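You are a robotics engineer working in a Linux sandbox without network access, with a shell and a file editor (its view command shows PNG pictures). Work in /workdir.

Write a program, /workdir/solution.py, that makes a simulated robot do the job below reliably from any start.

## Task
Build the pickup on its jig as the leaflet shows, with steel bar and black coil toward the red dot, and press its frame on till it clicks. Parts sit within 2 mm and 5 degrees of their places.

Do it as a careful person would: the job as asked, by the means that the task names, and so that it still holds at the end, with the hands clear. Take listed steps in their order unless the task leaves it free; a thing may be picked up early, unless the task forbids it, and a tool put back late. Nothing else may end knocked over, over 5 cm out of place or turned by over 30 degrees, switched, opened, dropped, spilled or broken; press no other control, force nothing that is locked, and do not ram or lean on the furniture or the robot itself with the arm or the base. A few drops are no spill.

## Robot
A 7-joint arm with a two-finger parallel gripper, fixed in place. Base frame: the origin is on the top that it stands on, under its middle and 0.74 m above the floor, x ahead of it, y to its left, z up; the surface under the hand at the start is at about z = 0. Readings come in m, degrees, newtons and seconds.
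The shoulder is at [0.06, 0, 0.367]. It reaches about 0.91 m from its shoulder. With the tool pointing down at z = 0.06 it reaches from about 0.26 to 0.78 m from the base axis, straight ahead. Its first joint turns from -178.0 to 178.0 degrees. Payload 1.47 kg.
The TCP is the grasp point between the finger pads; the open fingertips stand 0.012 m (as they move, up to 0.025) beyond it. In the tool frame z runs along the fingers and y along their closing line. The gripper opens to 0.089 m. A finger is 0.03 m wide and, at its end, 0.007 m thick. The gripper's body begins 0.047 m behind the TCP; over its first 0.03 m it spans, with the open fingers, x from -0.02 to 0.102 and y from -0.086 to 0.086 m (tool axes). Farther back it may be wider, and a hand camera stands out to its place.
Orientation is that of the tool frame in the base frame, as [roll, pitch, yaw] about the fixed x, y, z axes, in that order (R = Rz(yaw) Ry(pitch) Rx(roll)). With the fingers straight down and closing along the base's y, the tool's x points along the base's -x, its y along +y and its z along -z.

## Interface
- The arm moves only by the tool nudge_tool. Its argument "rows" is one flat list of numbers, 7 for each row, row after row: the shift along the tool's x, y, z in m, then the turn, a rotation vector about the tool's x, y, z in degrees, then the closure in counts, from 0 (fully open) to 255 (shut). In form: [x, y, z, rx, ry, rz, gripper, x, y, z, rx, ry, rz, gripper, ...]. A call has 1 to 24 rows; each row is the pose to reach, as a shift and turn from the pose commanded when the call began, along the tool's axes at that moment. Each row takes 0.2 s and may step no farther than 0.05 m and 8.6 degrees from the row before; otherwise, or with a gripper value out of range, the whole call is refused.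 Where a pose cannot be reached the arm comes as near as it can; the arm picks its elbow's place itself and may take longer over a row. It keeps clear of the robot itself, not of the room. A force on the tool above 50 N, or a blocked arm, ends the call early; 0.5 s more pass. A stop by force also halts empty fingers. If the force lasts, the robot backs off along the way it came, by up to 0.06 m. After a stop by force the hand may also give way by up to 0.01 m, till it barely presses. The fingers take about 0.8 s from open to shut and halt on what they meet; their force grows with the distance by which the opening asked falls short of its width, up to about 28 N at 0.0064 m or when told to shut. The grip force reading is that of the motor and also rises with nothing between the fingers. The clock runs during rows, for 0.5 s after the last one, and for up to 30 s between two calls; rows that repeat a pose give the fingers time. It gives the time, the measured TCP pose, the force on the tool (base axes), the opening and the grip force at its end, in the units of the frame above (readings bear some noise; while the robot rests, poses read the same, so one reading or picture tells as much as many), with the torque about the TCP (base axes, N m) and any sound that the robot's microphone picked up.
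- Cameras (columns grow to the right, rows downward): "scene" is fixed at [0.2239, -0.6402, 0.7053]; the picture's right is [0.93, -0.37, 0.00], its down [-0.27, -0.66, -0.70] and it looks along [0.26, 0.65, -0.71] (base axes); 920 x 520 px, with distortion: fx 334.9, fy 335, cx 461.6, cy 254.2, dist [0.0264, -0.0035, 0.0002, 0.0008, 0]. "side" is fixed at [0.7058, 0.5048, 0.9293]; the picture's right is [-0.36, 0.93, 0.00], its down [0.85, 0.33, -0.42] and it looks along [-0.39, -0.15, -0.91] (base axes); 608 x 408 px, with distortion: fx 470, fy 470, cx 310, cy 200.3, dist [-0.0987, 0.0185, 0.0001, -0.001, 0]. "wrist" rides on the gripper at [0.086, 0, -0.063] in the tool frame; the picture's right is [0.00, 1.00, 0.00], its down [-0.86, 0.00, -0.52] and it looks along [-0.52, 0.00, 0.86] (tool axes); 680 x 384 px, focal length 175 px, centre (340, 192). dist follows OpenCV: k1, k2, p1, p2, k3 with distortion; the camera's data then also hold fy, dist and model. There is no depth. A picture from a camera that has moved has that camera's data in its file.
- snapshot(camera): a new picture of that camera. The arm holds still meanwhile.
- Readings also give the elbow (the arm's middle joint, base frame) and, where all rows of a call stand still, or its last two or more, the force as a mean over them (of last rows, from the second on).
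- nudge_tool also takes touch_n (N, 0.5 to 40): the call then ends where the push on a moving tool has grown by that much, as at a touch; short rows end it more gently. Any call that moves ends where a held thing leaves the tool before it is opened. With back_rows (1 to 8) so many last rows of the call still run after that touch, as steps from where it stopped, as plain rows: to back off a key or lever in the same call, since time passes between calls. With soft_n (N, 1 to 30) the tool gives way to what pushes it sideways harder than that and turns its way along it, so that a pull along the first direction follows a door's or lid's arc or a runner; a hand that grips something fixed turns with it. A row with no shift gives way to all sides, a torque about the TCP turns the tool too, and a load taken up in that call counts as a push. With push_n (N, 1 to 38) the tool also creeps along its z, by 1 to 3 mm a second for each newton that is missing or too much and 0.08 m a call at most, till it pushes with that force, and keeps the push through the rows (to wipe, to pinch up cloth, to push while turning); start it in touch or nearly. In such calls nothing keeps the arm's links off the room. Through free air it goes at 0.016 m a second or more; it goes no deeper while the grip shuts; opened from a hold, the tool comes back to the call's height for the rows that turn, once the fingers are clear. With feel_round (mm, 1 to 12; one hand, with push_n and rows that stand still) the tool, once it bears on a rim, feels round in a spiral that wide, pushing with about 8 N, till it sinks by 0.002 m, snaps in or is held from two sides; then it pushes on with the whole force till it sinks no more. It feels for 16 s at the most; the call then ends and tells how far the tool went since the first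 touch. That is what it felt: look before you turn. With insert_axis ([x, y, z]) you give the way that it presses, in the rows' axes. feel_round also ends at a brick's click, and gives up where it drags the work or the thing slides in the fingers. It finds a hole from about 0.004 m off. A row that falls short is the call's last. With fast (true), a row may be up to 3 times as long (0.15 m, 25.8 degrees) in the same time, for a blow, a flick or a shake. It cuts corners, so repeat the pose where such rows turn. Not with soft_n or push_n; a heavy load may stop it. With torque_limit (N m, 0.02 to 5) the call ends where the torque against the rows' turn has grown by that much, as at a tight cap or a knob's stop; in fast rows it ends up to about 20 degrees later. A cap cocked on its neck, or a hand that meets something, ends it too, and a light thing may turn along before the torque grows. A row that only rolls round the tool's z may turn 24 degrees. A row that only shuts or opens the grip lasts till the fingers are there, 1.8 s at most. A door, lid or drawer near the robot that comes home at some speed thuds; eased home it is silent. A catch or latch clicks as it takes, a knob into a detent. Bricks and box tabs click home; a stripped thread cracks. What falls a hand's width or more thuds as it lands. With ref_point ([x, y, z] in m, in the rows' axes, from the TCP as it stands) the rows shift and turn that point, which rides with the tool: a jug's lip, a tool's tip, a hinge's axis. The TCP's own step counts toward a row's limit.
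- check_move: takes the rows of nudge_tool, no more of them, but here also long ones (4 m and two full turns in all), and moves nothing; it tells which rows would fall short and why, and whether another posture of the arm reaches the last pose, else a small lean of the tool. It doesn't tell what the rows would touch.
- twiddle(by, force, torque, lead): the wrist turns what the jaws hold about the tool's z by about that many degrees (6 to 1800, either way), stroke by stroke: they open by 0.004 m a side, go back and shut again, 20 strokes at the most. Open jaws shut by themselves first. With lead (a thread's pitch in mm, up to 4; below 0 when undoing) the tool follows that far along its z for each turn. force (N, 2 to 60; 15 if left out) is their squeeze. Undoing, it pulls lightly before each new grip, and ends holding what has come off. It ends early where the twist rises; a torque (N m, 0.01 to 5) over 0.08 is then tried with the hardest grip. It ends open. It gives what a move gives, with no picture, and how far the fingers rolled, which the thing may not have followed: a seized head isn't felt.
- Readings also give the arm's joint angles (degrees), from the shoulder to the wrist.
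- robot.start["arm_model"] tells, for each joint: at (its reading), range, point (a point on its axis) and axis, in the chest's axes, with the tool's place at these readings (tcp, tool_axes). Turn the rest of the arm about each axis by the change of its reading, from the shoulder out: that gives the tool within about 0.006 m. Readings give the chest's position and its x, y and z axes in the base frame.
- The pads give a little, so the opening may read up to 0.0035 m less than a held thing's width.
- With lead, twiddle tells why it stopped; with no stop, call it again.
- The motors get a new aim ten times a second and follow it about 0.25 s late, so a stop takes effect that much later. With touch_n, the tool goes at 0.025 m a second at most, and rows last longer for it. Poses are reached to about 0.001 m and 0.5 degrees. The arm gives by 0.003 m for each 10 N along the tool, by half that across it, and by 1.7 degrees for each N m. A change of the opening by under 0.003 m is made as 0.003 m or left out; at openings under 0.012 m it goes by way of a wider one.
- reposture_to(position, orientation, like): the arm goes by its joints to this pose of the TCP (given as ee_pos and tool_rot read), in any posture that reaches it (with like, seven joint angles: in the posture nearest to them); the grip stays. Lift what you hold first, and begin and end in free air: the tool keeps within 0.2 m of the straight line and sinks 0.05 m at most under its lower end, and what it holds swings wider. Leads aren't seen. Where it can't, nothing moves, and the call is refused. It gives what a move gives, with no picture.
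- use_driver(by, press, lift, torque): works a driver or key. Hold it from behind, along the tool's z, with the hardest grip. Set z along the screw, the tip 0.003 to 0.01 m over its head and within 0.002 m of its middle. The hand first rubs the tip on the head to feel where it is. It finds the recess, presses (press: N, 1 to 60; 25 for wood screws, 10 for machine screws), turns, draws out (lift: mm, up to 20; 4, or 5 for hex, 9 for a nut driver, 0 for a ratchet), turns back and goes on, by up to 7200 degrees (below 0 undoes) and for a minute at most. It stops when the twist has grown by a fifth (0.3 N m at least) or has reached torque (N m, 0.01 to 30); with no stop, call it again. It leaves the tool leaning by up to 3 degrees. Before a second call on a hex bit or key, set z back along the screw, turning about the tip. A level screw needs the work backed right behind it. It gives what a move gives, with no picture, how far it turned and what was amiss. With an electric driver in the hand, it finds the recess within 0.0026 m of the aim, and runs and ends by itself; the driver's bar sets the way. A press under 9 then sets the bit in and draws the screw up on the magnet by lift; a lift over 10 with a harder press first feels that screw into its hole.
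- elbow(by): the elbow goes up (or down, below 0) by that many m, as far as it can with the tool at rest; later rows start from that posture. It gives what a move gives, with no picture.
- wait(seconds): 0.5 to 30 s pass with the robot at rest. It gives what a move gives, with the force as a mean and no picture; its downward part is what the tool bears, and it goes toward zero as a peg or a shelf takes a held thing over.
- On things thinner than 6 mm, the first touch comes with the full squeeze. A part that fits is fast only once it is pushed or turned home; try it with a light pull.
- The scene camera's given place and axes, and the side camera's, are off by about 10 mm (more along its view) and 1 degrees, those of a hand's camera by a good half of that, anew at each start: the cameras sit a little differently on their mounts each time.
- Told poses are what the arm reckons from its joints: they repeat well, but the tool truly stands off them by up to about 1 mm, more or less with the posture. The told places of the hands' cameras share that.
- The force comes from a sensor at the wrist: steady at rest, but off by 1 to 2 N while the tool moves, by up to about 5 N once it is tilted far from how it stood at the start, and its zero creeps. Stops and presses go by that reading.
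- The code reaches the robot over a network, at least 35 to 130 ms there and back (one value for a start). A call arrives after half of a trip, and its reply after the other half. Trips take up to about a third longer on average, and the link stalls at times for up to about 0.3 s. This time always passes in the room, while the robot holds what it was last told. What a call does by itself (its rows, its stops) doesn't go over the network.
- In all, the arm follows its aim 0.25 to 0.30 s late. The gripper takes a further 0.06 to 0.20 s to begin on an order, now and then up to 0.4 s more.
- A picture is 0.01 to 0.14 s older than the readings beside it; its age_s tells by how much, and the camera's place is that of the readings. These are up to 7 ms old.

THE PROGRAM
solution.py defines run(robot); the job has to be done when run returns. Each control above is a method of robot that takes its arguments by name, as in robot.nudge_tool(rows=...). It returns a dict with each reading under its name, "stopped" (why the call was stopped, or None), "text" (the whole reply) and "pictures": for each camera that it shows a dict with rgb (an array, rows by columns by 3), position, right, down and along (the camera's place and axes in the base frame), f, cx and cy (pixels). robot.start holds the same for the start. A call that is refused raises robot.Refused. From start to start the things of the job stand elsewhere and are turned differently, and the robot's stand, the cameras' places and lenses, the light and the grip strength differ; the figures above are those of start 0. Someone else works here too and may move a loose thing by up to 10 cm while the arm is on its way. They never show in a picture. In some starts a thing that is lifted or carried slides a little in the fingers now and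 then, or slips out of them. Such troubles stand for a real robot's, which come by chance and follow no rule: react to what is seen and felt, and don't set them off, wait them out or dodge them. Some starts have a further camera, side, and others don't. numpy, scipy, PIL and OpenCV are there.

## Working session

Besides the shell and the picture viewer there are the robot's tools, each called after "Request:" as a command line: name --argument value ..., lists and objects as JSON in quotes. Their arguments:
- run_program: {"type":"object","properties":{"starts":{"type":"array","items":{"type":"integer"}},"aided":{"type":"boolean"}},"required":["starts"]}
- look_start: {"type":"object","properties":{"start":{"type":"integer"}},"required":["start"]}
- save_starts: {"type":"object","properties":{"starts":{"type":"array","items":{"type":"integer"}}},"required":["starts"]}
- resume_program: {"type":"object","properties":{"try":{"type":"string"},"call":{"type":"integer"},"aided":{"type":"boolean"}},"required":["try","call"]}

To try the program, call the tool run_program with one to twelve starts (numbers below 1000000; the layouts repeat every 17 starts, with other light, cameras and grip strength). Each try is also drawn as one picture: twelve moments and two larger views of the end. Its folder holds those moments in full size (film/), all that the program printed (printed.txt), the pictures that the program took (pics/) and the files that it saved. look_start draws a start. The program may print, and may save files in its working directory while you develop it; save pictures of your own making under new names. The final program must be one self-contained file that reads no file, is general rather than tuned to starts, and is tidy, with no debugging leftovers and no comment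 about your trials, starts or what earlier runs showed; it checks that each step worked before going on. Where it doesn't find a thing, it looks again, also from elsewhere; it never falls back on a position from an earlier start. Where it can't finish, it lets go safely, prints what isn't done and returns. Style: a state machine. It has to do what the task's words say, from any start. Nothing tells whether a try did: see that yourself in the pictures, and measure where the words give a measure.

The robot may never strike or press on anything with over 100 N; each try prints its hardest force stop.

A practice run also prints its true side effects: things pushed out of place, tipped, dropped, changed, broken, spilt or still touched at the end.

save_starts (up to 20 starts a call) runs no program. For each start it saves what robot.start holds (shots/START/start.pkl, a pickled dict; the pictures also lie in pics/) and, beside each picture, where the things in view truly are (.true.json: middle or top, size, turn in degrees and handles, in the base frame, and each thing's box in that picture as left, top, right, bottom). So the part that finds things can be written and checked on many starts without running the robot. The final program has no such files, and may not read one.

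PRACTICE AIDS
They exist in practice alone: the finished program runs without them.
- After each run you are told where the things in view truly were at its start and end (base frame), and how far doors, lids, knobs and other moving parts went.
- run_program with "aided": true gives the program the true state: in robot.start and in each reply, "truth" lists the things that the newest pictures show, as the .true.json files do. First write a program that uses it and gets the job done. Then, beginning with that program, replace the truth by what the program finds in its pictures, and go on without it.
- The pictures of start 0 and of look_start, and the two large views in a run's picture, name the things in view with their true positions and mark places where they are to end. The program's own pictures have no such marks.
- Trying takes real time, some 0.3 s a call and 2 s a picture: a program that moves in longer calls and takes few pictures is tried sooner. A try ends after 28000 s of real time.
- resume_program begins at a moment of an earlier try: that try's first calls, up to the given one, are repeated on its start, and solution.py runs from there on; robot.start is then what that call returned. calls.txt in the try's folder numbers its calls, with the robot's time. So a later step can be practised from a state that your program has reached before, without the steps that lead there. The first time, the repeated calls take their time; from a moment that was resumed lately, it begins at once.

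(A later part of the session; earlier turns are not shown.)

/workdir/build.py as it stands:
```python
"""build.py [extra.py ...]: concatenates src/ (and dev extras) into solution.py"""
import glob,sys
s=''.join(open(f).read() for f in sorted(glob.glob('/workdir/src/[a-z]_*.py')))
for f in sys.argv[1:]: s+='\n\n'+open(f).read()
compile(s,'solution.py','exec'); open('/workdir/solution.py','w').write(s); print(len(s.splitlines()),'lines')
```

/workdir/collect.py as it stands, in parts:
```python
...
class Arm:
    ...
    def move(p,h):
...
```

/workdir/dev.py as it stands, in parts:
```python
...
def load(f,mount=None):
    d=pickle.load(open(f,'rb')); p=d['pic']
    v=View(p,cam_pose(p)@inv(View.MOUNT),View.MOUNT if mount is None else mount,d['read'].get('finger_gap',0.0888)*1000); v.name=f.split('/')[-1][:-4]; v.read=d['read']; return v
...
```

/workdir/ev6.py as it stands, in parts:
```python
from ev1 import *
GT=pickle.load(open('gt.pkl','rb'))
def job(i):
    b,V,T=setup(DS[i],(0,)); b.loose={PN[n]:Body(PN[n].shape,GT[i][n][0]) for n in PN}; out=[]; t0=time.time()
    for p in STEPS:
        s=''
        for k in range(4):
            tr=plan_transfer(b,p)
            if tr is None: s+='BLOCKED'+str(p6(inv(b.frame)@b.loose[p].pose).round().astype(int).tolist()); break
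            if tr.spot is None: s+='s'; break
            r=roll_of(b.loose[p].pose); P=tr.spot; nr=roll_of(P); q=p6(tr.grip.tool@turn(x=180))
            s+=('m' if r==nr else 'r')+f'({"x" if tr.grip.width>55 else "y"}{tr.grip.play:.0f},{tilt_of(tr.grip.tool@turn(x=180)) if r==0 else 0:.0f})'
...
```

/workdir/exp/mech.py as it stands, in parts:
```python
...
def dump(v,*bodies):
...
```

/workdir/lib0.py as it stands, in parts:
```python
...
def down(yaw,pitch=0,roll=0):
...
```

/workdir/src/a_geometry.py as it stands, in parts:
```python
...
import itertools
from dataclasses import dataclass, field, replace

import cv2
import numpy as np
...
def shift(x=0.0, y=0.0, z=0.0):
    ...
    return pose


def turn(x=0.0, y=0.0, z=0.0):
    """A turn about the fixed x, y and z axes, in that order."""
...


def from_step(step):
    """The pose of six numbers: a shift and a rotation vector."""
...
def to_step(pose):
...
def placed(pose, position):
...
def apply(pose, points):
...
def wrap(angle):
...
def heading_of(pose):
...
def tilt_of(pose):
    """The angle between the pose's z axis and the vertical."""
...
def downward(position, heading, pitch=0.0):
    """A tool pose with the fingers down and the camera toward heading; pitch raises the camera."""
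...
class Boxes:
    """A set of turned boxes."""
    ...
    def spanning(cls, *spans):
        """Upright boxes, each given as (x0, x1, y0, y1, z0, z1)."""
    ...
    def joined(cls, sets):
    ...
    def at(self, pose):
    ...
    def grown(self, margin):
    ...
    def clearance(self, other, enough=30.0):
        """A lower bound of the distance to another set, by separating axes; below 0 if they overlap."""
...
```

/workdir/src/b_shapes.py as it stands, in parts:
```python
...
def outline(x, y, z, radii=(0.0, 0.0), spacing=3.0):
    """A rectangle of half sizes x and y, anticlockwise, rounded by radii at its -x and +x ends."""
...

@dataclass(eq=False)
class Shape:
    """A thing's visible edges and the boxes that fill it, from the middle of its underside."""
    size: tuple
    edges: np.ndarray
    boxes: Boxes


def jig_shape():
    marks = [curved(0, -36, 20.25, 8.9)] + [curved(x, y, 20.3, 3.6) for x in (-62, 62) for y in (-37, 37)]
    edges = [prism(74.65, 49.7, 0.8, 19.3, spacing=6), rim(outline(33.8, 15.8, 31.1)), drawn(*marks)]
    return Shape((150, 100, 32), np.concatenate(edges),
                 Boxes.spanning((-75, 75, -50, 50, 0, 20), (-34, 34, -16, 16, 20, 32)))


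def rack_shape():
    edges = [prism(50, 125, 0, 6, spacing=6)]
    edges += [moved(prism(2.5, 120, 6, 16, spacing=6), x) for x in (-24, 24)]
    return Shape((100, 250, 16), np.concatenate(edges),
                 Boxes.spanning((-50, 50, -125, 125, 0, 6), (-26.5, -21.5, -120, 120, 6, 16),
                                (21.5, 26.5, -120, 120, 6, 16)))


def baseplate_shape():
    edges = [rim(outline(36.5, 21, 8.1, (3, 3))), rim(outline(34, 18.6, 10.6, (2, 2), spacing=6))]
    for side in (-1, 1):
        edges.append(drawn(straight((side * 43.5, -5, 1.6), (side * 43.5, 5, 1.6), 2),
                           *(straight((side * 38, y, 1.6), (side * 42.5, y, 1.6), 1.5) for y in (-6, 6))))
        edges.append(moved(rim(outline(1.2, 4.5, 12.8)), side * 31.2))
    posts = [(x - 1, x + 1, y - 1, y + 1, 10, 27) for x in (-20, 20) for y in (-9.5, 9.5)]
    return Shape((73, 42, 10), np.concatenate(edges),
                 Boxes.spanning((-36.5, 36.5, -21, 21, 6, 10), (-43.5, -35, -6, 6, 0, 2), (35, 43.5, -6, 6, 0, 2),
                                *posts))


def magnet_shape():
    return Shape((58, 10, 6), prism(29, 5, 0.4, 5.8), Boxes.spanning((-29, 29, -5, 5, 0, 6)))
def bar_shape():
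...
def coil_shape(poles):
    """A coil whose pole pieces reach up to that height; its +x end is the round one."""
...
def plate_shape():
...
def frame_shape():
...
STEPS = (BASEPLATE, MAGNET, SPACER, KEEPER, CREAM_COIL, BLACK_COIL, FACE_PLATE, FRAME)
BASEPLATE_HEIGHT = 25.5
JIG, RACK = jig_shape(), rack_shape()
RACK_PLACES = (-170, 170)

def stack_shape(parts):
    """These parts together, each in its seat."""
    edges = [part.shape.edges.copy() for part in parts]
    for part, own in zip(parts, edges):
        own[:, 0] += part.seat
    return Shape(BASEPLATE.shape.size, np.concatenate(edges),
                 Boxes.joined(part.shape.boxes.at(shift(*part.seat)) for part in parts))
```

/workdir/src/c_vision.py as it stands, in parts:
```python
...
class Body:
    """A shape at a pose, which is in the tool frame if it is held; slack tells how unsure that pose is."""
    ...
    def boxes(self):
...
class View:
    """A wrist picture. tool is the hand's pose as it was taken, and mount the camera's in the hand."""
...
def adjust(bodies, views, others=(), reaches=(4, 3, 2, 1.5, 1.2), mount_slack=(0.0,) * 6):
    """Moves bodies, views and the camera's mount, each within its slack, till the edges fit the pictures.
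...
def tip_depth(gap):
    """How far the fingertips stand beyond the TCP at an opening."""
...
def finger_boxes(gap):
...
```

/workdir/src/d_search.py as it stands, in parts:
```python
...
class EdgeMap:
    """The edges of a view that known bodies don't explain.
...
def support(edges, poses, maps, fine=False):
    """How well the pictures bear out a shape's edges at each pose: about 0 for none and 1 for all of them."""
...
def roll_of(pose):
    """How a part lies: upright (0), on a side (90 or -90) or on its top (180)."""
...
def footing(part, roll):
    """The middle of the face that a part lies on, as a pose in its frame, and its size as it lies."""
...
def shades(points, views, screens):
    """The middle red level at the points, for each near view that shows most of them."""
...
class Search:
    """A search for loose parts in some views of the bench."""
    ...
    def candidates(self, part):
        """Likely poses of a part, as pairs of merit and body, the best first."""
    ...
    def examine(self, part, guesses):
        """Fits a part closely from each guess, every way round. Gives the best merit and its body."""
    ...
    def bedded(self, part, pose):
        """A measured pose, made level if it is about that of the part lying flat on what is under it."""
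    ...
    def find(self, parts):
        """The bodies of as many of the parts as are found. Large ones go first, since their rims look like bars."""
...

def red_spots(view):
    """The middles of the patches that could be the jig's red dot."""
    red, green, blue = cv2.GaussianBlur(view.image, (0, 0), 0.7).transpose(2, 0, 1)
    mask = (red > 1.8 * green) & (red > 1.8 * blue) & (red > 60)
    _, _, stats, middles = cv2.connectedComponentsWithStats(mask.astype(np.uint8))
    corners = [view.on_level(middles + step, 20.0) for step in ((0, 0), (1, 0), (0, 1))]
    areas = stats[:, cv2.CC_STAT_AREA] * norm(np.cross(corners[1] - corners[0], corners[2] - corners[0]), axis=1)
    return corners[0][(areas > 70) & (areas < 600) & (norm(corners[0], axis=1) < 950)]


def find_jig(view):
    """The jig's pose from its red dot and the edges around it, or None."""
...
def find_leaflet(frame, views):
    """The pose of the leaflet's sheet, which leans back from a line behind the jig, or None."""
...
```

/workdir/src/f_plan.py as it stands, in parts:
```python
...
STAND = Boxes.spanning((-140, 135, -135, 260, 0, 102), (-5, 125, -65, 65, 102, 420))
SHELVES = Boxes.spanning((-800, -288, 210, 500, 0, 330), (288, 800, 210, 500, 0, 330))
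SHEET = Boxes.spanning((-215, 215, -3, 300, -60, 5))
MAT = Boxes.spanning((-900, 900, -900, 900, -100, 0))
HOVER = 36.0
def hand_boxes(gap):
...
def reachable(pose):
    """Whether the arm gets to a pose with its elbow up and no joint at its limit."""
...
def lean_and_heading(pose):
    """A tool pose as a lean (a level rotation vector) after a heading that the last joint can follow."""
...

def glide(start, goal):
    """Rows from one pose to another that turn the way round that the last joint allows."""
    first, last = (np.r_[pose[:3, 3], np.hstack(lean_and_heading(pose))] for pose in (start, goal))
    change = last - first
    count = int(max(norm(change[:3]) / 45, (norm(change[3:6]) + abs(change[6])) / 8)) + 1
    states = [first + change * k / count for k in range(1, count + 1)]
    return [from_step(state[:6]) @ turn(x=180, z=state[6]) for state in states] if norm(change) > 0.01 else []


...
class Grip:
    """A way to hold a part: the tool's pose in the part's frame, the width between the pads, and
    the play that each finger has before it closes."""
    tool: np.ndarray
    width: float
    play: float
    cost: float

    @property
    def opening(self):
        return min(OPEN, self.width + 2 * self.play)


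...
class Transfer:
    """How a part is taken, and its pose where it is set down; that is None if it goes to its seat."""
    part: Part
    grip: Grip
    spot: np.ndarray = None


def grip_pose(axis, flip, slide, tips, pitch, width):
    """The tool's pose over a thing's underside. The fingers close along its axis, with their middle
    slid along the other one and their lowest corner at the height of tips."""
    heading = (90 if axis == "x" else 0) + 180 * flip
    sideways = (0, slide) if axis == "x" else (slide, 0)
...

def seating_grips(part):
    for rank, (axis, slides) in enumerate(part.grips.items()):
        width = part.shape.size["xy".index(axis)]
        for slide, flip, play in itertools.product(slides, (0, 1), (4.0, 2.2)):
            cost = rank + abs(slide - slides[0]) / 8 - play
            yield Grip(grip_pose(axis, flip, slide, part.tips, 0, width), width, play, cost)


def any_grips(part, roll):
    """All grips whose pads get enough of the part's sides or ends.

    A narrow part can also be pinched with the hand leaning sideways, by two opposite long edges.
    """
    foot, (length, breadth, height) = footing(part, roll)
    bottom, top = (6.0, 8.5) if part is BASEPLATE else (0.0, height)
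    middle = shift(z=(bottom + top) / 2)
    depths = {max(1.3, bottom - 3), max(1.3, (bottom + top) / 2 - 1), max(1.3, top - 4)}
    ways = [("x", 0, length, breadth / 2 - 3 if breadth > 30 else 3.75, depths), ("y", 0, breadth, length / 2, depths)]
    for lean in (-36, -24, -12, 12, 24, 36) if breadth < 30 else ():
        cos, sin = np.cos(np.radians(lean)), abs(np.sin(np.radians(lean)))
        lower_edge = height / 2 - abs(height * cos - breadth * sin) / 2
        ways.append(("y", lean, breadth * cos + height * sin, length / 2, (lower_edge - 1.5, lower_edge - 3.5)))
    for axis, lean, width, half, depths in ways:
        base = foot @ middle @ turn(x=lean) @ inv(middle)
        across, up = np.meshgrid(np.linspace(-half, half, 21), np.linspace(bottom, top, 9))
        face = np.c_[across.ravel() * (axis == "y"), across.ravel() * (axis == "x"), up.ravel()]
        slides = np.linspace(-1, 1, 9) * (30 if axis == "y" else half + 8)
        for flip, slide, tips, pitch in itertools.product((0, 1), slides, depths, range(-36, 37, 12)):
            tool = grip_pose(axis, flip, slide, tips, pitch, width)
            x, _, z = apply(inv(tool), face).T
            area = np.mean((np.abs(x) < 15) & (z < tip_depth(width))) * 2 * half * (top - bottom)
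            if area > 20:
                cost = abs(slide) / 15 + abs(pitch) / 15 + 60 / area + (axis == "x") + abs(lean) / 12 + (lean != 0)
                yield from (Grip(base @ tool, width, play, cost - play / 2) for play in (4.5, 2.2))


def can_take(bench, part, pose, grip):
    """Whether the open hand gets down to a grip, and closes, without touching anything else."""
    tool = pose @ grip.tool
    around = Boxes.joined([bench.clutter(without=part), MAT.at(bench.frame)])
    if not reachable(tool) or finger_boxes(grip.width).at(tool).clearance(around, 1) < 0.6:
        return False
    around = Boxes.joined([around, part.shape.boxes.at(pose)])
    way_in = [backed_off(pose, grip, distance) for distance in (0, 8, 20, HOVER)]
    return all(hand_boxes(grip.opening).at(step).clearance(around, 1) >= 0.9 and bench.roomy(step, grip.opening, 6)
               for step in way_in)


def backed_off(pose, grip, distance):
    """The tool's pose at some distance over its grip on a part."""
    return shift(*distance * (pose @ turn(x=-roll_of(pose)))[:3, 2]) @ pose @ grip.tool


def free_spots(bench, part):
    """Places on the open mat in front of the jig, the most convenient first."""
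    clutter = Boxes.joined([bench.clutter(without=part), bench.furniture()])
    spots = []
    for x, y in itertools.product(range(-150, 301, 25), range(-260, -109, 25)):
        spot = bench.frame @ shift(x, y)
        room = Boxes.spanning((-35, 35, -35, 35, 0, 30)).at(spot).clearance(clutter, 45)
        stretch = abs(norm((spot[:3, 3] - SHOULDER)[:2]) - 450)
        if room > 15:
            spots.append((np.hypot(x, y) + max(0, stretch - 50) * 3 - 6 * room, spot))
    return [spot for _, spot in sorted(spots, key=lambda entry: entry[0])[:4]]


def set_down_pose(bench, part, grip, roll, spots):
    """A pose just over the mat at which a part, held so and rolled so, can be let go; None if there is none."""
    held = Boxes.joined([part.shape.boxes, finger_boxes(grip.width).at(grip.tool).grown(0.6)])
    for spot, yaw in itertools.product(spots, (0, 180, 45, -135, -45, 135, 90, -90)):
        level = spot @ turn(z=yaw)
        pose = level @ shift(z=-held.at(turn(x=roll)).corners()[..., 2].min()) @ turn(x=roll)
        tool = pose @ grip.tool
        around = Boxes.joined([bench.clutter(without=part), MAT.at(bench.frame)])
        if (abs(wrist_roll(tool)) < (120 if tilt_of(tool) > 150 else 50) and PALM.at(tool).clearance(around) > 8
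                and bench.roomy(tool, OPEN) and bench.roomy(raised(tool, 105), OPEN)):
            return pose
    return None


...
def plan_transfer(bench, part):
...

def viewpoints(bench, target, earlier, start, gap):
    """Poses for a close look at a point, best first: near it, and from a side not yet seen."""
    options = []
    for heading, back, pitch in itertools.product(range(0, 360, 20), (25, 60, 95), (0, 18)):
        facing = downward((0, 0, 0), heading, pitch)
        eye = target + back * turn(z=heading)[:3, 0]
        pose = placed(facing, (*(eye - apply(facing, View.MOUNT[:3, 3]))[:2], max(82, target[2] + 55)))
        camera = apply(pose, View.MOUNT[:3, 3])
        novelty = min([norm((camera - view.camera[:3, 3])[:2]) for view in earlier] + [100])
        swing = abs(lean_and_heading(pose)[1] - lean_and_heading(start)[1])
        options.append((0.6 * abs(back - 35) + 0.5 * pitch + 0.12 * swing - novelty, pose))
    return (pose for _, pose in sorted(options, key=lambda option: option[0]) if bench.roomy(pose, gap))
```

```bash
cd /workdir && cp -r src bak/src_$(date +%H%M)
cat > src/e_hand.py <<'EOF'


# ---------------------------------------------------------------- the hand

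OPEN = 88.8
SHOULDER = np.array([60.0, 0.0, 367.0])


class Setback(Exception):
    """A step went wrong, so that the bench has to be looked at afresh."""


def bearing_of(pose):
    x, y, _ = pose[:3, 3] - SHOULDER
    return float(np.degrees(np.arctan2(y, x)))


def wrist_roll(pose):
    """About the angle of the last joint at a pose."""
    return float(wrap(bearing_of(pose) - heading_of(pose)))


class Hand:
    """The robot's controls, in mm and poses. aim is where the last order takes the tool, pose where it was read."""

    def __init__(self, robot):
        self.robot = robot
        self.mount = View.MOUNT
        self.closure = 0
        self.clicked = False
        self.read(robot.start)
        self.aim = self.pose

    def read(self, reply):
        self.pose = shift(*np.multiply(reply["ee_pos"], 1000)) @ turn(*reply["tool_rot"])
        self.gap = 1000 * reply["finger_gap"]
        self.force = np.array(reply["contact_force"], float)
        self.elbow_swing = abs(reply["joint angles"][2])
        self.clicked |= any(sound in str(reply.get("heard")) for sound in ("snap", "click"))
        return reply

    def follow(self, poses, **options):
        """Goes through the poses, one a row. Tells whether a touch that was asked for ended the move."""
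        for start in range(0, len(poses), 20):
            leg = poses[start:start + 20]
            steps = [to_step(inv(self.aim) @ pose) for pose in leg]
            rows = [float(value) for step in steps for value in (*step[:3] / 1000, *step[3:], self.closure)]
            stopped = self.read(self.robot.nudge_tool(rows=rows, **options))["stopped"]
            self.aim = self.pose if stopped else leg[-1]
            if stopped and "touch_n" not in options:
                raise Setback(stopped)
            if stopped:
                return True
        return False

    def line_to(self, pose, stride=45.0, **options):
        step = to_step(inv(self.aim) @ pose)
        count = int(max(norm(step[:3]) / stride, norm(step[3:]) / 8)) + 1
        return self.follow([self.aim @ from_step(step * k / count) for k in range(1, count + 1)], **options)

    def rise(self, distance, stride=10.0, **options):
        return self.line_to(shift(z=distance) @ self.aim, stride, **options)

    def open_to(self, gap):
        closure = int(np.clip(round(255 * (1 - gap / OPEN)), 0, 255))
        if closure != self.closure:
            self.closure = closure
            self.follow([self.aim])

    def rest(self):
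        """Waits till the arm has stopped creeping."""
        for _ in range(5):
            before = self.pose
            self.read(self.robot.wait(seconds=0.5))
            if norm(self.pose[:3, 3] - before[:3, 3]) < 0.15:
                break
        self.aim = self.pose

    def settle(self, goal):
        """Goes to a pose close by and works off what the servos leave."""
        for _ in range(4):
            self.line_to(goal, stride=10)
            self.rest()
            error = to_step(inv(goal) @ self.pose)
            if norm(error[:2]) < 0.25 and abs(error[5]) < 0.2:
                break

    def look(self):
        self.rest()
        return View(self.robot.snapshot(camera="wrist")["pictures"]["wrist"], self.pose, self.mount, self.gap)

    def unwind(self, pose):
        """Rises over everything and goes to a pose by the joints, into the posture with the elbow up."""
        self.rise(max(370 - self.aim[2, 3], 1), stride=45)
        self.read(self.robot.reposture_to(
            position=list(pose[:3, 3] / 1000),
            orientation=list(Rotation.from_matrix(pose[:3, :3]).as_euler("xyz", degrees=True)),
            like=[bearing_of(pose), 0, 0, 120, 0, 60, wrist_roll(pose)]))
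        self.rest()

    def bear_down(self, most, depth):
        """Pushes down ever harder till it clicks, giving way to what pushes the tool aside."""
        top = self.pose[2, 3]
        for _ in range(16):
            if self.clicked or self.force[2] > most or top - self.pose[2, 3] > depth:
                break
            self.line_to(shift(*np.clip(0.2 * self.force[:2], -1.0, 1.0), -1.5) @ self.aim, stride=1.0)
        self.line_to(shift(z=0.5) @ self.pose, stride=3.0)
EOF
python3 - <<'EOF'
p='/workdir/src/f_plan.py'; s=open(p).read()
a=s.index('def glide'); b=s.index('@dataclass(eq=False)\nclass Grip')
s=s[:a]+'''def glide(start, goal, stride):
    """Rows from one pose to another that turn the way round that the last joint allows."""
    first, last = (np.r_[pose[:3, 3], np.hstack(lean_and_heading(pose))] for pose in (start, goal))
    change = last - first
    count = int(max(norm(change[:3]) / stride, (norm(change[3:6]) + abs(change[6])) / 8)) + 1
    states = [first + change * k / count for k in range(1, count + 1)]
    return [from_step(state[:6]) @ turn(x=180, z=state[6]) for state in states] if norm(change) > 0.01 else []


def raised(pose, height):
    return placed(pose, (*pose[:2, 3], max(pose[2, 3], height)))


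class Bench:
    """What is known of the bench: its fixtures, the stack built so far and the loose parts.

    base is the pose of the baseplate in its seat, and wood the red level of the jig in the pictures.
    """

    def __init__(self, jig_pose):
        self.jig = Body(JIG, jig_pose)
        self.leaflet = jig_pose @ shift(0, 145) @ turn(x=63)
        self.base = jig_pose @ shift(z=BASEPLATE_HEIGHT)
        self.wood = 200.0
        self.built = []
        self.loose = {}

    @property
    def frame(self):
        return self.jig.pose

    def stack(self):
        return [Body(stack_shape(tuple(self.built)), self.base)] if self.built else []

    def fixtures(self):
        return [self.jig, *(Body(RACK, self.frame @ shift(x)) for x in RACK_PLACES), *self.stack()]

    def bodies(self, without=None):
        return [*self.fixtures(), *(body for part, body in self.loose.items() if part is not without)]

    def furniture(self):
        return Boxes.joined([STAND, SHELVES.at(self.frame), SHEET.at(self.leaflet)])

    def clutter(self, without=None):
        return Boxes.joined([MAT, *(body.boxes for body in self.bodies(without))])

    def seat_of(self, part):
        return self.base @ shift(*part.seat)

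    def is_seated(self, part, pose):
        """Whether a part at that pose lies in its seat, or as deep in it as it goes without a push."""
        ways = [turn(), turn(z=180)][:1 + part.reversible]
        errors = [np.abs(to_step(inv(self.seat_of(part) @ shift(z=part.proud)) @ pose @ way)) for way in ways]
        return any((error < (1.7, 1.7, 1.3 + part.proud, 9, 3, 3)).all() for error in errors)

    def within_reach(self, points):
        """Whether each point lies on the part of the bench where things are sought."""
        return (np.abs(apply(inv(self.frame), points)[:, :2] - (0, -55)) < (400, 325)).all(1)

    def roomy(self, pose, gap, margin=10.0):
        """Whether the arm reaches a pose and the hand keeps clear of the furniture there."""
        return reachable(pose) and hand_boxes(gap).at(pose).clearance(self.furniture(), margin) >= margin

    def route(self, start, goal, gap, load=None):
        """Rows that lift the hand, take it across and lower it to the goal. A load is carried low and slowly."""
        heights, stride = ((68, 86, 105, 170), 30) if load else ((105, 170), 45)
        moving, clutter = Boxes.joined([hand_boxes(gap), *([load.boxes] if load else [])]), self.clutter()
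        for by_hub, height in itertools.product((False, True), heights):
            stops = [raised(start, height), raised(goal, height)]
            if by_hub:
                hub = apply(self.frame, (30, -70, max(height, 130)))
                stops[1:1] = [downward(hub, lean_and_heading(pose)[1]) for pose in (start, goal)]
            legs = list(zip(stops, stops[1:]))
            if all(self.roomy(pose, gap, 4.0) and moving.at(pose).clearance(clutter, 8) >= 8
                   for leg in legs for pose in glide(*leg, 15)):
                return [pose for leg in [(start, stops[0]), *legs, (stops[-1], goal)] for pose in glide(*leg, stride)]
        raise Setback("there is no free way for the hand")


'''+s[b:]
a=s.index('def seating_grips'); b=s.index('def any_grips')
s=s[:a]+'''def seating_grips(part):
    for rank, (axis, slide, tips) in enumerate(part.grips):
        width = part.shape.size["xy".index(axis)]
        for flip, play in itertools.product((0, 1), (4.0, 2.2)):
            yield Grip(grip_pose(axis, flip, slide, tips, 0, width), width, play, rank - play / 2)


'''+s[b:]
s=s.replace('''    depths = {max(1.3, bottom - 3), max(1.3, (bottom + top) / 2 - 1), max(1.3, top - 4)}
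''','''    depths = {max(1.3, bottom - 3), max(1.3, (bottom + top) / 2 - 1), max(1.3, top - 4)}
    depths, least_area = ({-3.0, 0.0}, 60) if part is FACE_PLATE else (depths, 20)
''').replace("if area > 20:","if area > least_area:").replace("cost = abs(slide) / 15 + abs(pitch) / 15 + 60 / area + (axis == \"x\") + abs(lean) / 12 + (lean != 0)","cost = (abs(slide) + abs(pitch) + abs(lean)) / 15 + 60 / area + (axis == \"x\" or lean != 0) + (tips == 0)")
a=s.index('def can_take'); b=s.index('def backed_off')
s=s[:a]+'''def can_take(bench, part, pose, grip):
    """Whether the open hand gets down to a grip, and closes, without touching anything else.

    The thin face plate is taken with the fingertips right down on what it lies on.
    """
    tool, around = pose @ grip.tool, bench.clutter(without=part)
    least = -0.3 if part is FACE_PLATE else 0.6
    if not reachable(tool) or finger_boxes(grip.width).at(tool).clearance(around, 1) < least:
        return False
    around = Boxes.joined([around, part.shape.boxes.at(pose)])
    way_in = [backed_off(pose, grip, distance) for distance in (0, 8, 20, HOVER)]
    return all(hand_boxes(grip.opening).at(step).clearance(around, 1) >= 0.9 and bench.roomy(step, grip.opening, 6)
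               for step in way_in)


'''+s[b:]
s=s.replace('''Boxes.spanning((-35, 35, -35, 35, 0, 30)).at(spot).clearance(clutter, 45)''','''Boxes.spanning((-35, 35, -35, 35, 0, 30)).at(spot).clearance(clutter, 45)''')
s=s.replace("clutter = Boxes.joined([bench.clutter(without=part), bench.furniture()])","clutter = Boxes.joined([bench.furniture(), *(body.boxes for body in bench.bodies(without=part))])")
s=s.replace("        around = Boxes.joined([bench.clutter(without=part), MAT.at(bench.frame)])\n        if (abs","        if (abs").replace("PALM.at(tool).clearance(around) > 8","PALM.at(tool).clearance(around) > 8")
s=s.replace('''    held = Boxes.joined([part.shape.boxes, finger_boxes(grip.width).at(grip.tool).grown(0.6)])
''','''    held = Boxes.joined([part.shape.boxes, finger_boxes(grip.width).at(grip.tool)])
    around = bench.clutter(without=part)
''')
s=s.replace("MAT = Boxes.spanning((-900, 900, -900, 900, -100, 0))","MAT = Boxes.spanning((-1200, 1200, -1200, 1200, -100, 0))")
a=s.index('def viewpoints')
s=s[:a]+'''def viewpoints(bench, target, earlier, start):
    """Poses for a close look at a point, best first: near it, and from a side not yet seen."""
    options, clutter = [], bench.clutter()
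    for heading, back, pitch, lift in itertools.product(range(0, 360, 20), (25, 60, 95), (0, 18), (0, 30)):
        facing = downward((0, 0, 0), heading, pitch)
        eye = target + back * turn(z=heading)[:3, 0]
        pose = placed(facing, (*(eye - apply(facing, View.MOUNT[:3, 3]))[:2], max(82, target[2] + 50) + lift))
        camera = apply(pose, View.MOUNT[:3, 3])
        novelty = min([norm((camera - view.camera[:3, 3])[:2]) for view in earlier] + [100])
        swing = abs(lean_and_heading(pose)[1] - lean_and_heading(start)[1])
        options.append((0.6 * abs(back - 35) + 0.5 * pitch + lift + 0.12 * swing - novelty, pose))
    return (pose for _, pose in sorted(options, key=lambda option: option[0])
            if bench.roomy(pose, OPEN) and hand_boxes(OPEN).at(pose).clearance(clutter, 10) >= 10)


def jig_viewpoints(frame, lowest):
    """Poses for looks at the jig from several sides, ever closer."""
    for swing, back, height in ((0, 30, 200), (100, 50, 130), (20, 30, lowest), (-100, 50, lowest)):
        heading = bearing_of(frame) + swing
        yield downward(frame[:3, 3] + (back - 86) * turn(z=heading)[:3, 0] + (0, 0, height), heading)


def survey_viewpoints(bench, wide):
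    """Poses over the bench's quarters, each drawn in toward the jig till there is room for the hand."""
    corners = ((170, -110), (170, 80), (-170, 80), (-170, -110))
    for swing, order in ((-40, 1), (40, -1)) if wide else ((-90, 1), (90, -1)):
        for corner in corners[::order]:
            poses = (bench.frame @ downward((*share * np.array(corner) * (1.5 if wide else 1), 170), swing)
                     for share in np.arange(1, 0, -0.1))
            yield from itertools.islice((pose for pose in poses if bench.roomy(pose, OPEN, 15)), 1)
'''
open(p,'w').write(s)

p='/workdir/src/b_shapes.py'; s=open(p).read()
a=s.index('@dataclass(eq=False)\nclass Part'); b=s.index('STEPS =')
s=s[:a]+'''@dataclass(eq=False)
class Part:
    """A part of the pickup.

    seat is its place from the baseplate's underside, entry the height over it at which it hangs free, and
    proud how far it stands up till it is pressed. grips are those that leave room at the seat: the axis that
    the fingers close along, how far their middle lies from the part's, and their tips' height over its
    underside. lies are the rolls at which it can rest and looks different. clarity is the usual support of its
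    edges, and tones are the ranges of its darkest and its brightest look, as shares of the jig's wood.
    """
    name: str
    shape: Shape
    seat: tuple
    entry: float
    grips: tuple
    lies: tuple
    clarity: float
    tones: tuple = ((0, 2), (0, 2))
    reversible: bool = True
    proud: float = 0.0


PALE, DARK, BLACK, STEEL = ((0.75, 2), (0, 2)), ((0, 0.45), (0, 0.52)), ((0, 0.5), (0, 0.75)), ((0.3, 0.7), (0.5, 2))
BASEPLATE = Part("baseplate", baseplate_shape(), (0, 0, 0), 14, (("y", 0, 3), ("y", -8, 3), ("y", 8, 3)), (0,), 0.40)
MAGNET = Part("magnet", magnet_shape(), (0, 0, 10.5), 20, (("y", 0, 2),), (0, 90), 0.48, DARK)
SPACER = Part("spacer", bar_shape(), (0, 9.5, 10.5), 20, (("x", 12, 1.3),), (0, 90), 0.40, PALE)
KEEPER = Part("steel bar", bar_shape(), (0, -9.5, 10.5), 20, (("x", -12, 1.3),), (0, 90), 0.38, STEEL)
CREAM_COIL = Part("cream coil", coil_shape(11), (0, 9.5, 16.5), 14, (("x", 7, 2),), (0, 90, 180), 0.38, PALE,
                  reversible=False)
BLACK_COIL = Part("black coil", coil_shape(14.3), (0, -9.5, 16.5), 14, (("x", -7.5, 2),), (0, 90, 180), 0.29, BLACK,
                  reversible=False)
FACE_PLATE = Part("face plate", plate_shape(), (0, 0, 27.5), 9, (("x", 0, -4), ("x", 0, 0)), (0,), 0.42,
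                  reversible=False)
FRAME = Part("frame", frame_shape(), (0, 0, 8.5), 27, (("y", 0, 12), ("y", -8, 12), ("y", 8, 12), ("x", 0, 12)),
             (0, 90, 180), 0.48, proud=1.3)
'''+s[b:]
s=s.replace("def stack_shape","@cache\ndef stack_shape")
s=s.replace('''                                *posts))''','''                                (-32.4, -30, -4.5, 4.5, 10, 12.8), (30, 32.4, -4.5, 4.5, 10, 12.8), *posts))''')
open(p,'w').write(s)
p='/workdir/src/a_geometry.py'; s=open(p).read()
s=s.replace("from dataclasses import dataclass, field, replace\n","from dataclasses import dataclass\nfrom functools import cache\n")
open(p,'w').write(s)
EOF
cat > src/g_build.py <<'EOF'


# ---------------------------------------------------------------- the job

LOOK_OUTS = [turn(z=bearing) @ downward((380, 0, 420), swing, 25)
             for bearing, swing in ((0, 0), (35, 0), (-35, 0), (20, 60), (-20, -60))]


class Builder:
    """The state machine. Each state is a method that gives the next one."""

    SETBACKS = 25
    PICKS = 14
    SURE = 0.2

    def __init__(self, robot):
        self.robot = robot
        self.hand = Hand(robot)
        self.bench = None
        self.look_outs = iter(LOOK_OUTS)
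        self.views = []
        self.transfer = None
        self.held = None
        self.setbacks = 0
        self.picks = dict.fromkeys(STEPS, 0)

    @property
    def part(self):
        """The part whose turn it is."""
        return next((part for part in STEPS if part not in self.bench.built), None)

    def run(self):
        state = self.look_out
        while state:
            try:
                state = state()
            except (Setback, self.robot.Refused) as trouble:
                print(f"Setback in '{state.__name__}': {trouble}")
                self.setbacks += 1
                if state == self.finish:
                    return
                state = self.recover if self.setbacks < self.SETBACKS else self.finish

    # ---- helpers

    def go(self, goal):
        self.hand.follow(self.bench.route(self.hand.aim, goal, self.hand.gap, self.held))

    def look_from(self, pose):
        self.go(pose)
        return self.hand.look()

    def close_ups(self, target, count):
        views = []
        for _ in range(count):
            pose = next(viewpoints(self.bench, target, views, self.hand.aim), None)
            if pose is None:
                raise Setback("there is no room for a close look")
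            views.append(self.look_from(pose))
        return views

    def measure(self, part, guess, views):
        """Seeks a part about a pose. Gives its body, or None if the views don't show it there."""
        search = Search(self.bench, views, lambda points: norm(points[:, :2] - guess[:2, 3], axis=1) < 60)
        merit, body = search.examine(part, [guess, *(body.pose for _, body in search.candidates(part)[:3])])
        if merit < self.SURE:
            return None
        body.pose = search.bedded(part, body.pose)
        return body

    def check_grip(self):
        """Raises a setback if the fingers don't stand as wide as the part that they should hold."""
        if not -4.0 - self.transfer.grip.squeeze < self.hand.gap - self.transfer.grip.width < 3.0:
            raise Setback(f"the fingers aren't holding the {self.transfer.part.name}")

    def let_go(self):
        self.held = None
        self.hand.open_to(self.hand.gap + 6)
        self.hand.rise(35)
        self.hand.open_to(OPEN)

    def lower(self, tool):
        """Lowers what is held onto the mat, where it should touch at that pose of the tool."""
        self.go(shift(z=14) @ tool)
        self.hand.line_to(shift(z=-4) @ tool, stride=1.5, touch_n=2)
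        self.hand.rest()

    def put_aside(self):
        """Lays whatever is still held on the open mat, and opens the hand."""
        if self.held and self.hand.gap > 3:
            part, grip, roll = self.transfer.part, self.transfer.grip, self.transfer.roll
            spot = set_down_pose(self.bench, part, grip, roll, free_spots(self.bench, part))
            try:
                if spot is not None:
                    self.lower(spot @ grip.tool)
            finally:
                self.let_go()
        self.held = None

    # ---- states

    def look_out(self):
        """Looks for the jig from high up."""
        pose = next(self.look_outs, None)
        if pose is None:
            return self.finish
        self.hand.mount = View.MOUNT
        self.hand.unwind(pose)
        self.views = [self.hand.look()]
        jig_pose = find_jig(self.views[0])
        if jig_pose is None:
            return self.look_out
        self.bench = Bench(jig_pose)
        return self.calibrate

    def calibrate(self):
        """Measures the jig, the camera's place in the hand and the leaflet."""
        bench, views, self.bench = self.bench, self.views, None
        bench.jig.slack = (10, 10, 0, 0, 0, 3)
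        for pose in jig_viewpoints(bench.frame, 85):
            self.hand.follow(bench.route(self.hand.aim, pose, OPEN))
            views.append(self.hand.look())
            share, = adjust([bench.jig], views, reaches=(8, 6, 4, 3, 2, 1.5, 1.2), mount_slack=(6, 6, 6, 0.7, 0.7, 0.7))
            self.hand.mount = views[0].mount
            if share < 0.55:
                return self.look_out
        self.bench = bench = Bench(bench.frame)
        bench.wood = np.median(shades(apply(bench.frame, outline(50, 42, 20)[:, 0]), views[1:], bench.jig.boxes.grown(-1)))
        leaflet = find_leaflet(bench.frame, views)
        if leaflet is not None:
            bench.leaflet = leaflet
        self.views = views[1:]
        return self.survey

    def survey(self):
        """Finds all loose parts afresh, and sees whether those built still lie in their seats."""
        bench = self.bench
        bench.loose = {}
        views = self.views or [self.look_from(pose) for pose in jig_viewpoints(bench.frame, 115)]
        at_jig = views[1:]
        for wide in (False, True):
            views = views + [self.look_from(pose) for pose in survey_viewpoints(bench, wide)]
            for _ in range(2):
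                bench.loose = {}
                bench.loose = Search(bench, views, bench.within_reach).find(
                    [part for part in STEPS if part not in bench.built])
                if not self.strike_strays(at_jig):
                    break
            if len(bench.built) + len(bench.loose) == len(STEPS):
                break
        self.views = []
        if self.part and self.part not in bench.loose:
            raise Setback(f"the {self.part.name} isn't to be seen")
        return self.inspect if self.part else self.press

    def strike_strays(self, views):
        """Strikes parts that aren't in their seats any more off those built, from the top. Gives their number."""
        bench, count = self.bench, len(self.bench.built)
        for part in bench.built[::-1]:
            if any(covers(upper, part) for upper in bench.built):
                continue
            body = Body(part.shape, bench.seat_of(part), (1, 1, 1, 2, 1, 1))
            bench.built.remove(part)
            share, = adjust([body], views, bench.bodies(), reaches=(3, 2, 1.5, 1.2))
            if share > 0.55 and bench.is_seated(part, body.pose):
                bench.built = [step for step in STEPS if step in (*bench.built, part)]
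        return count - len(bench.built)

    def inspect(self):
        """Measures the next part from close by, and plans how to take it."""
        bench, part = self.bench, self.part
        if self.hand.elbow_swing > 40:
            self.hand.unwind(LOOK_OUTS[0])
        self.views = self.close_ups(bench.loose[part].centre, 3)
        body = self.measure(part, bench.loose.pop(part).pose, self.views)
        if body is None:
            raise Setback(f"the {part.name} isn't where it was")
        if bench.is_seated(part, body.pose):
            return self.accept(body)
        bench.loose[part] = body
        self.picks[part] += 1
        if self.picks[part] > self.PICKS:
            return self.finish
        self.transfer = plan_transfer(bench, part)
        if self.transfer is None:
            raise Setback(f"there is no way to take the {part.name}")
        return self.take

    def take(self):
        """Has a last look at the part from right above it, grips it and lifts it."""
        hand, part, grip = self.hand, self.transfer.part, self.transfer.grip
        body = self.bench.loose[part]
        hand.open_to(grip.opening)
        view = self.look_from(backed_off(body.pose, grip, HOVER))
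        body.slack = (1, 1, 0, 0, 0, 1) if tilt_of(body.pose) < 0.1 else (0.5,) * 6
        adjust([body], [*self.views, view], self.bench.bodies(without=part), reaches=(2, 1.5, 1.2))
        if support(part.shape.edges, body.pose[None], [EdgeMap(view)])[0] < 0.25 * part.clarity:
            raise Setback(f"the {part.name} has been moved")
        pose = view.told @ inv(view.tool) @ body.pose
        hand.settle(backed_off(pose, grip, HOVER - 10))
        hand.line_to(pose @ grip.tool, stride=5, touch_n=4)
        hand.rest()
        if norm(hand.pose[:3, 3] - (pose @ grip.tool)[:3, 3]) > 2.5:
            hand.line_to(backed_off(pose, grip, HOVER), stride=10)
            raise Setback(f"the fingers met something on their way to the {part.name}")
        in_hand = inv(hand.pose) @ pose
        hand.open_to(0)
        self.check_grip()
        in_hand[1, 3] -= apply(in_hand, (0, 0, part.shape.size[2] / 2))[1]
        self.held = Body(part.shape, in_hand, held=True)
        del self.bench.loose[part]
        hand.line_to(backed_off(pose, grip, 20), stride=5)
        self.check_grip()
        return self.align if self.transfer.spot is None else self.relay

    def relay(self):
        """Sets the part down on the open mat, to take it again with a better grip."""
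        part, spot = self.transfer.part, self.transfer.spot
        self.lower(spot @ self.transfer.grip.tool)
        self.check_grip()
        self.let_go()
        lying = shift(*spot[:2, 3]) @ turn(z=heading_of(spot)) @ inv(footing(part, roll_of(spot))[0])
        self.bench.loose[part] = Body(part.shape, lying)
        return self.inspect

    def align(self):
        """Brings the part over its seat by sight and lowers it into it."""
        hand, bench, part = self.hand, self.bench, self.transfer.part
        self.go(shift(z=part.entry) @ bench.seat_of(part) @ inv(self.held.pose))
        for x, y in ((0, 0), (0, 0), (0.7, 0), (-0.7, 0), (0, 0.7), (0, -0.7)):
            goal = self.sight_seat(part)
            hand.settle(shift(z=part.entry - 1) @ goal @ shift(x, y))
            self.check_grip()
            hand.rise(-part.entry - 1, stride=1.5, touch_n=8, soft_n=1.5)
            hand.rest()
            self.check_grip()
            if hand.pose[2, 3] - goal[2, 3] < 1.2 + 2 * part.proud:
                if part is FRAME:
                    hand.bear_down(most=34, depth=5)
                self.let_go()
                return self.check
            hand.rise(part.entry + goal[2, 3] - hand.pose[2, 3], stride=4)
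        raise Setback(f"the {part.name} doesn't go into its seat")

    def sight_seat(self, part):
        """Measures the part in the fingers and the stack under it. Gives the tool's pose that seats the part."""
        bench, view = self.bench, self.hand.look()
        self.check_grip()
        self.held = find_in_hand(part, self.held.pose, view)
        stack = bench.stack()
        for body in stack:
            body.slack = (0.4, 0.4, 0.1, 0.1, 0.1, 0.3)
        share, *_ = adjust([self.held, bench.jig, *stack], [view], bench.bodies()[1:3], reaches=(3, 2, 1.5, 1.2))
        for body in stack:
            bench.base = body.pose
        goal = bench.seat_of(part) @ inv(self.held.pose)
        if share < 0.5 or tilt_of(goal) < 170 or finger_boxes(self.hand.gap).at(goal).clearance(bench.clutter(), 1) < -1.2:
            raise Setback(f"the {part.name} has slid too far in the fingers")
        return view.told @ inv(view.tool) @ goal

    def check(self):
        """Sees whether the part that was let go lies in its seat."""
        bench, part = self.bench, self.part
        body = Body(part.shape, bench.seat_of(part), (1, 1, 1, 2, 1, 1))
        views = [self.hand.look(), *self.close_ups(body.centre, 1)]
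        share, _ = adjust([body, bench.jig], views, bench.bodies()[1:], reaches=(3, 2, 1.5, 1.2))
        if share > 0.6 and bench.is_seated(part, body.pose):
            return self.accept(body)
        bench.loose[part] = body
        return self.inspect

    def accept(self, body):
        """Books the part whose turn it was as built."""
        bench, part = self.bench, self.part
        if part is BASEPLATE:
            x, y, z = apply(inv(bench.frame), body.pose[:3, 3])
            bench.base = bench.frame @ shift(x, y, z) @ turn(z=wrap(2 * heading_of(inv(bench.frame) @ body.pose)) / 2)
        bench.built = [step for step in STEPS if step in (*bench.built, part)]
        self.views = []
        if self.part is None:
            return self.press
        return self.inspect if self.part in bench.loose else self.survey

    def press(self):
        """Presses on the frame's long rims with the fingertips till it clicks."""
        hand = self.hand
        for x, swing in ((0, 20), (0, -20), (8, 20), (-8, -20)):
            if hand.clicked:
                break
            hand.open_to(36)
            top = self.bench.seat_of(FRAME) @ downward((x, 0, FRAME.shape.size[2] + tip_depth(36)), swing)
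            self.go(shift(z=9) @ top)
            hand.settle(shift(z=8) @ top)
            hand.rise(-9, stride=1, touch_n=3)
            hand.bear_down(most=38, depth=4.5)
            hand.rise(30)
        return self.finish

    def recover(self):
        """Frees the hand after a setback, to look at everything again."""
        self.hand.rest()
        self.put_aside()
        if self.hand.closure == 255:
            self.hand.open_to(self.hand.gap + 8)
        self.hand.rise(max(130 - self.hand.aim[2, 3], 1))
        self.hand.open_to(OPEN)
        self.views = []
        return self.survey if self.bench else self.look_out

    def finish(self):
        """Takes the hand clear and tells what isn't done."""
        undone = [f"the {part.name} isn't in its seat" for part in STEPS if not self.bench or part not in self.bench.built]
        undone += ["the frame hasn't clicked"] * (not self.hand.clicked)
        print("Not done: " + "; ".join(undone) + "." if undone else "The pickup is built and its frame has clicked.")
        self.put_aside()
        self.hand.rise(max(180 - self.hand.aim[2, 3], 1), stride=20)
        self.hand.open_to(OPEN)
        return None


def run(robot):
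    Builder(robot).run()
EOF
python3 - <<'EOF'
p='/workdir/src/f_plan.py'; s=open(p).read()
s=s.replace('''    """A way to hold a part: the tool's pose in the part's frame, the width between the pads, and
    the play that each finger has before it closes."""''','''    """A way to hold a part: the tool's pose in the part's frame, the width between the pads, the play
    that each finger has before it closes, and by how much the width may shrink if the part turns flat."""''')
s=s.replace("    cost: float\n\n    @property","    cost: float\n    squeeze: float = 0.0\n\n    @property")
s=s.replace("yield from (Grip(base @ tool, width, play, cost - play / 2) for play in (4.5, 2.2))","squeeze = width - min(breadth, height) if lean else 0.0\n                yield from (Grip(base @ tool, width, play, cost - play / 2, squeeze) for play in (4.5, 2.2))")
s=s.replace('''    spot: np.ndarray = None
''','''    spot: np.ndarray = None

    @property
    def roll(self):
        """The part's roll when it is set down."""
        return 0.0 if self.spot is None else np.degrees(np.arctan2(self.spot[2, 1], self.spot[2, 2]))
''')
open(p,'w').write(s)
p='/workdir/src/b_shapes.py'; s=open(p).read()
s+='''

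def covers(upper, lower):
    """Whether one part lies over the middle of another in the stack."""
    if FRAME in (upper, lower):
        return upper is FRAME and lower is not FRAME
    return upper.seat[2] > lower.seat[2] and abs(upper.seat[1] - lower.seat[1]) < 12
'''
open(p,'w').write(s)
p='/workdir/src/d_search.py'; s=open(p).read()
s=s.replace('''def red_spots''','''def find_in_hand(part, pose, view):
    """The body of a held part, which may have slid and turned between the pads since it was at that pose."""
    pivot = shift(*apply(pose, (0, 0, part.shape.size[2] / 2)))
    slides = np.array(list(itertools.product(np.arange(-12, 13, 1.5), np.arange(-3, 13, 1.5), range(-40, 41, 4))))
    poses = np.array([shift(x, 0, z) @ pivot @ turn(y=angle) @ inv(pivot) @ pose for x, z, angle in slides])
    scores = support(part.shape.edges, view.tool @ poses, [EdgeMap(view)]) / part.clarity
    best = (scores - norm(slides * (0.02, 0.04, 0.008), axis=1)).argmax()
    return Body(part.shape, poses[best], (1.5, 1.5, 1, 3, 3, 1) if slides[best].any() else (1, 1, 0.5, 1, 1, 1), held=True)


def red_spots''')
open(p,'w').write(s)
EOF
cat > exp/log.py <<'EOF'
import pickle,time,traceback
np.set_printoptions(precision=1,suppress=True,linewidth=170)
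LOG=open('log.txt','w'); REC=[]; B=[None]; LAST={}
TN={BASEPLATE:'brass baseplate',MAGNET:'bar magnet',FRAME:'nickel pickup frame',FACE_PLATE:'walnut face plate',SPACER:'maple spacer',BLACK_COIL:'black coil',KEEPER:'steel keeper bar',CREAM_COIL:'cream coil'}
def p6(T): return np.r_[T[:3,3],Rotation.from_matrix(T[:3,:3]).as_euler('xyz',degrees=True)]
def log(*a): print(*a,file=LOG,flush=True)
def _wrap(owner,name,after=None,before=None):
    f=owner[name] if isinstance(owner,dict) else getattr(owner,name)
    def g(*a,**k):
        if before: before(*a,**k)
        r=f(*a,**k)
        if after: after(r,*a,**k)
        return r
    g.__name__=name
    if isinstance(owner,dict): owner[name]=g
    else: setattr(owner,name,g)
def _read(r,h,reply):
    LAST['t']=reply.get('t'); LAST['n']=LAST.get('n',-1)+1
    if reply.get('heard'): log('   heard',reply['heard'])
    if reply.get('stopped'): log('   stop',reply['stopped'][:60],h.pose[:3,3],h.force)
    if 'short' in reply.get('text',''): log('   SHORT',[l for l in reply['text'].split('\n') if 'short' in l])
_wrap(Hand,'read',_read)
def _look(v,h):
    v.n=len(REC); LAST['n']+=1; b=B[0] and B[0].bench
    REC.append(dict(told=v.told,mount=v.mount,gap=v.gap,f=v.focal,c=v.middle,state=LAST.get('state'),t=LAST['t'],png=cv2.imencode('.png',v.rgb)[1],
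        held=B[0].held.pose if B[0].held else None,
        bench=b and dict(frame=b.frame,leaflet=b.leaflet,base=b.base,wood=b.wood,built=[STEPS.index(p) for p in b.built],loose={STEPS.index(p):x.pose for p,x in b.loose.items()})))
_wrap(Hand,'look',_look)
for _n in 'look_out calibrate survey inspect take relay align check press recover finish'.split():
    def _b(s,_n=_n):
        B[0]=s; LAST['state']=_n; log(f"[{LAST['t']}s c{LAST['n']} v{len(REC)}] {_n}",s.bench and s.part and s.part.name or '')
    _wrap(Builder,_n,before=_b)
def rel(P): return p6(inv(B[0].bench.frame)@P)
_wrap(Search,'find',lambda r,s,parts:log('   found',*[f'{p.name}:{rel(r[p].pose).round().astype(int).tolist() if p in r else None}' for p in parts]))
_wrap(Search,'examine',lambda r,s,p,g:log('   examine',round(r[0],2),rel(r[1].pose)))
_wrap(Bench,'is_seated',lambda r,b,p,P:norm(P[:2,3]-b.seat_of(p)[:2,3])<30 and log('   seated?',p.name,r,p6(inv(b.seat_of(p))@P)))
_wrap(globals(),'plan_transfer',lambda r,b,p:log('   plan',r and (r.spot is None or rel(r.spot),round(r.grip.width,1),r.grip.play,p6(r.grip.tool),'tilt',round(180-tilt_of(b.loose[p].pose@r.grip.tool)))))
_wrap(globals(),'find_in_hand',lambda r,p,P,v:(LAST.update(hand=P),log('   in hand grid',to_step(inv(P)@r.pose))))
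_wrap(globals(),'adjust',lambda r,bodies,views,*a,**k:LAST['state'] in('align','check','take','calibrate') and log('   share',(100*r).round().astype(int),*([to_step(inv(LAST['hand'])@bodies[0].pose)] if bodies[0].held else [])) or LAST['state']=='survey' and log('   audit',(100*r).round()))
_wrap(Builder,'sight_seat',lambda r,s,p:LAST.update(goal=r))
_wrap(Hand,'rise',lambda r,h,d,*a,**k:'soft_n' in k and log('   insert',h.pose[:3,3]-LAST['goal'][:3,3],h.force))
_wrap(Hand,'open_to',lambda r,h,g:g==0 and log('   gap',round(h.gap,1),h.force))
_wrap(Hand,'line_to',lambda r,h,*a,**k:k.get('stride')==1.0 and 'touch_n' not in k and log('     bear',round(h.pose[2,3]-tip_depth(h.gap),1),round(h.gap,1),h.force))
_print=print
def print(*a,**k):
    _print(*a,**k) if k else (_print(f"{LAST['t']}s",*[str(x)[:150] for x in a]),log('!!',*a))
def run(robot):
    t0=time.time()
    try: Builder(robot).run()
    except Exception: _print(traceback.format_exc()[-900:]); log(traceback.format_exc())
    finally: pickle.dump(REC,open('rec.pkl','wb')); _print('views',len(REC),'real',round(time.time()-t0),'cpu',round(time.process_time()))
EOF
python3 build.py exp/log.py; df -h /workdir | tail -1
```

```text
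1622 lines
/dev/vda        252G  2.8G   79G   4% /
```

Request:
run_program --starts '[41]'

```text
start 41: the program ran to its end; ended at 144 s after 117 calls; force stops 0; side effects: none; picture: runs/019_start41/film.png
truly, at the start (base frame, m): brass baseplate middle [0.362, -0.114, 0.014], turned -172.0 degrees; bar magnet middle [0.607, 0.008, 0.003], turned 89.0 degrees; steel keeper bar middle [0.511, 0.236, 0.003], turned 10.0 degrees; maple spacer middle [0.747, 0.154, 0.003], turned 127.0 degrees; black coil middle [0.609, 0.199, 0.01], turned 92.0 degrees; cream coil middle [0.402, 0.192, 0.009], turned 172.0 degrees; walnut face plate middle [0.67, 0.007, 0.018], turned 0.0 degrees; nickel pickup frame middle [0.5, -0.082, 0.012], turned 155.0 degrees
truly, at the end (base frame, m): brass baseplate middle [0.362, -0.114, 0.014], turned -172.0 degrees; bar magnet middle [0.607, 0.008, 0.003], turned 89.0 degrees; steel keeper bar middle [0.511, 0.236, 0.003], turned 10.0 degrees; maple spacer middle [0.747, 0.154, 0.003], turned 127.0 degrees; black coil middle [0.609, 0.199, 0.01], turned 92.0 degrees; cream coil middle [0.402, 0.192, 0.009], turned 172.0 degrees; walnut face plate middle [0.67, 0.007, 0.018], turned 0.0 degrees; nickel pickup frame middle [0.5, -0.082, 0.012], turned 155.0 degrees
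6.6s Setback in 'calibrate': there is no free way for the hand
14.6s Setback in 'calibrate': there is no free way for the hand
17.6s Setback in 'look_out': it found no way there; nothing moved
101.5s Setback in 'inspect': there is no free way for the hand
103.5s Setback in 'survey': there is no free way for the hand
105.5s Setback in 'survey': there is no free way for the hand
107.4s Setback in 'survey': there is no free way for the hand
109.4s Setback in 'survey': there is no free way for the hand
111.4s Setback in 'survey': there is no free way for the hand
113.3s Setback in 'survey': there is no free way for the hand
115.3s Setback in 'survey': there is no free way for the hand
117.3s Setback in 'survey': there is no free way for the hand
119.4s Setback in 'survey': there is no free way for the hand
121.3s Setback in 'survey': there is no free way for the hand
123.3s Setback in 'survey': there is no free way for the hand
125.3s Setback in 'survey': there is no free way for the hand
127.2s Setback in 'survey': there is no free way for the hand
129.2s Setback in 'survey': there is no free way for the hand
131.2s Setback in 'survey': there is no free way for the hand
133.2s Setback in 'survey': there is no free way for the hand
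135.1s Setback in 'survey': there is no free way for the hand
137.1s Setback in 'survey': there is no free way for the hand
139.1s Setback in 'survey': there is no free way for the hand
141.0s Setback in 'survey': there is no free way for the hand
143.0s Setback in 'survey': there is no free way for the hand
143.0s Not done: the baseplate isn't in its seat; the magnet isn't in its seat; the spacer isn't in its seat; the steel bar isn't in its seat; the cream coil
views 15 real 89 cpu 10
```

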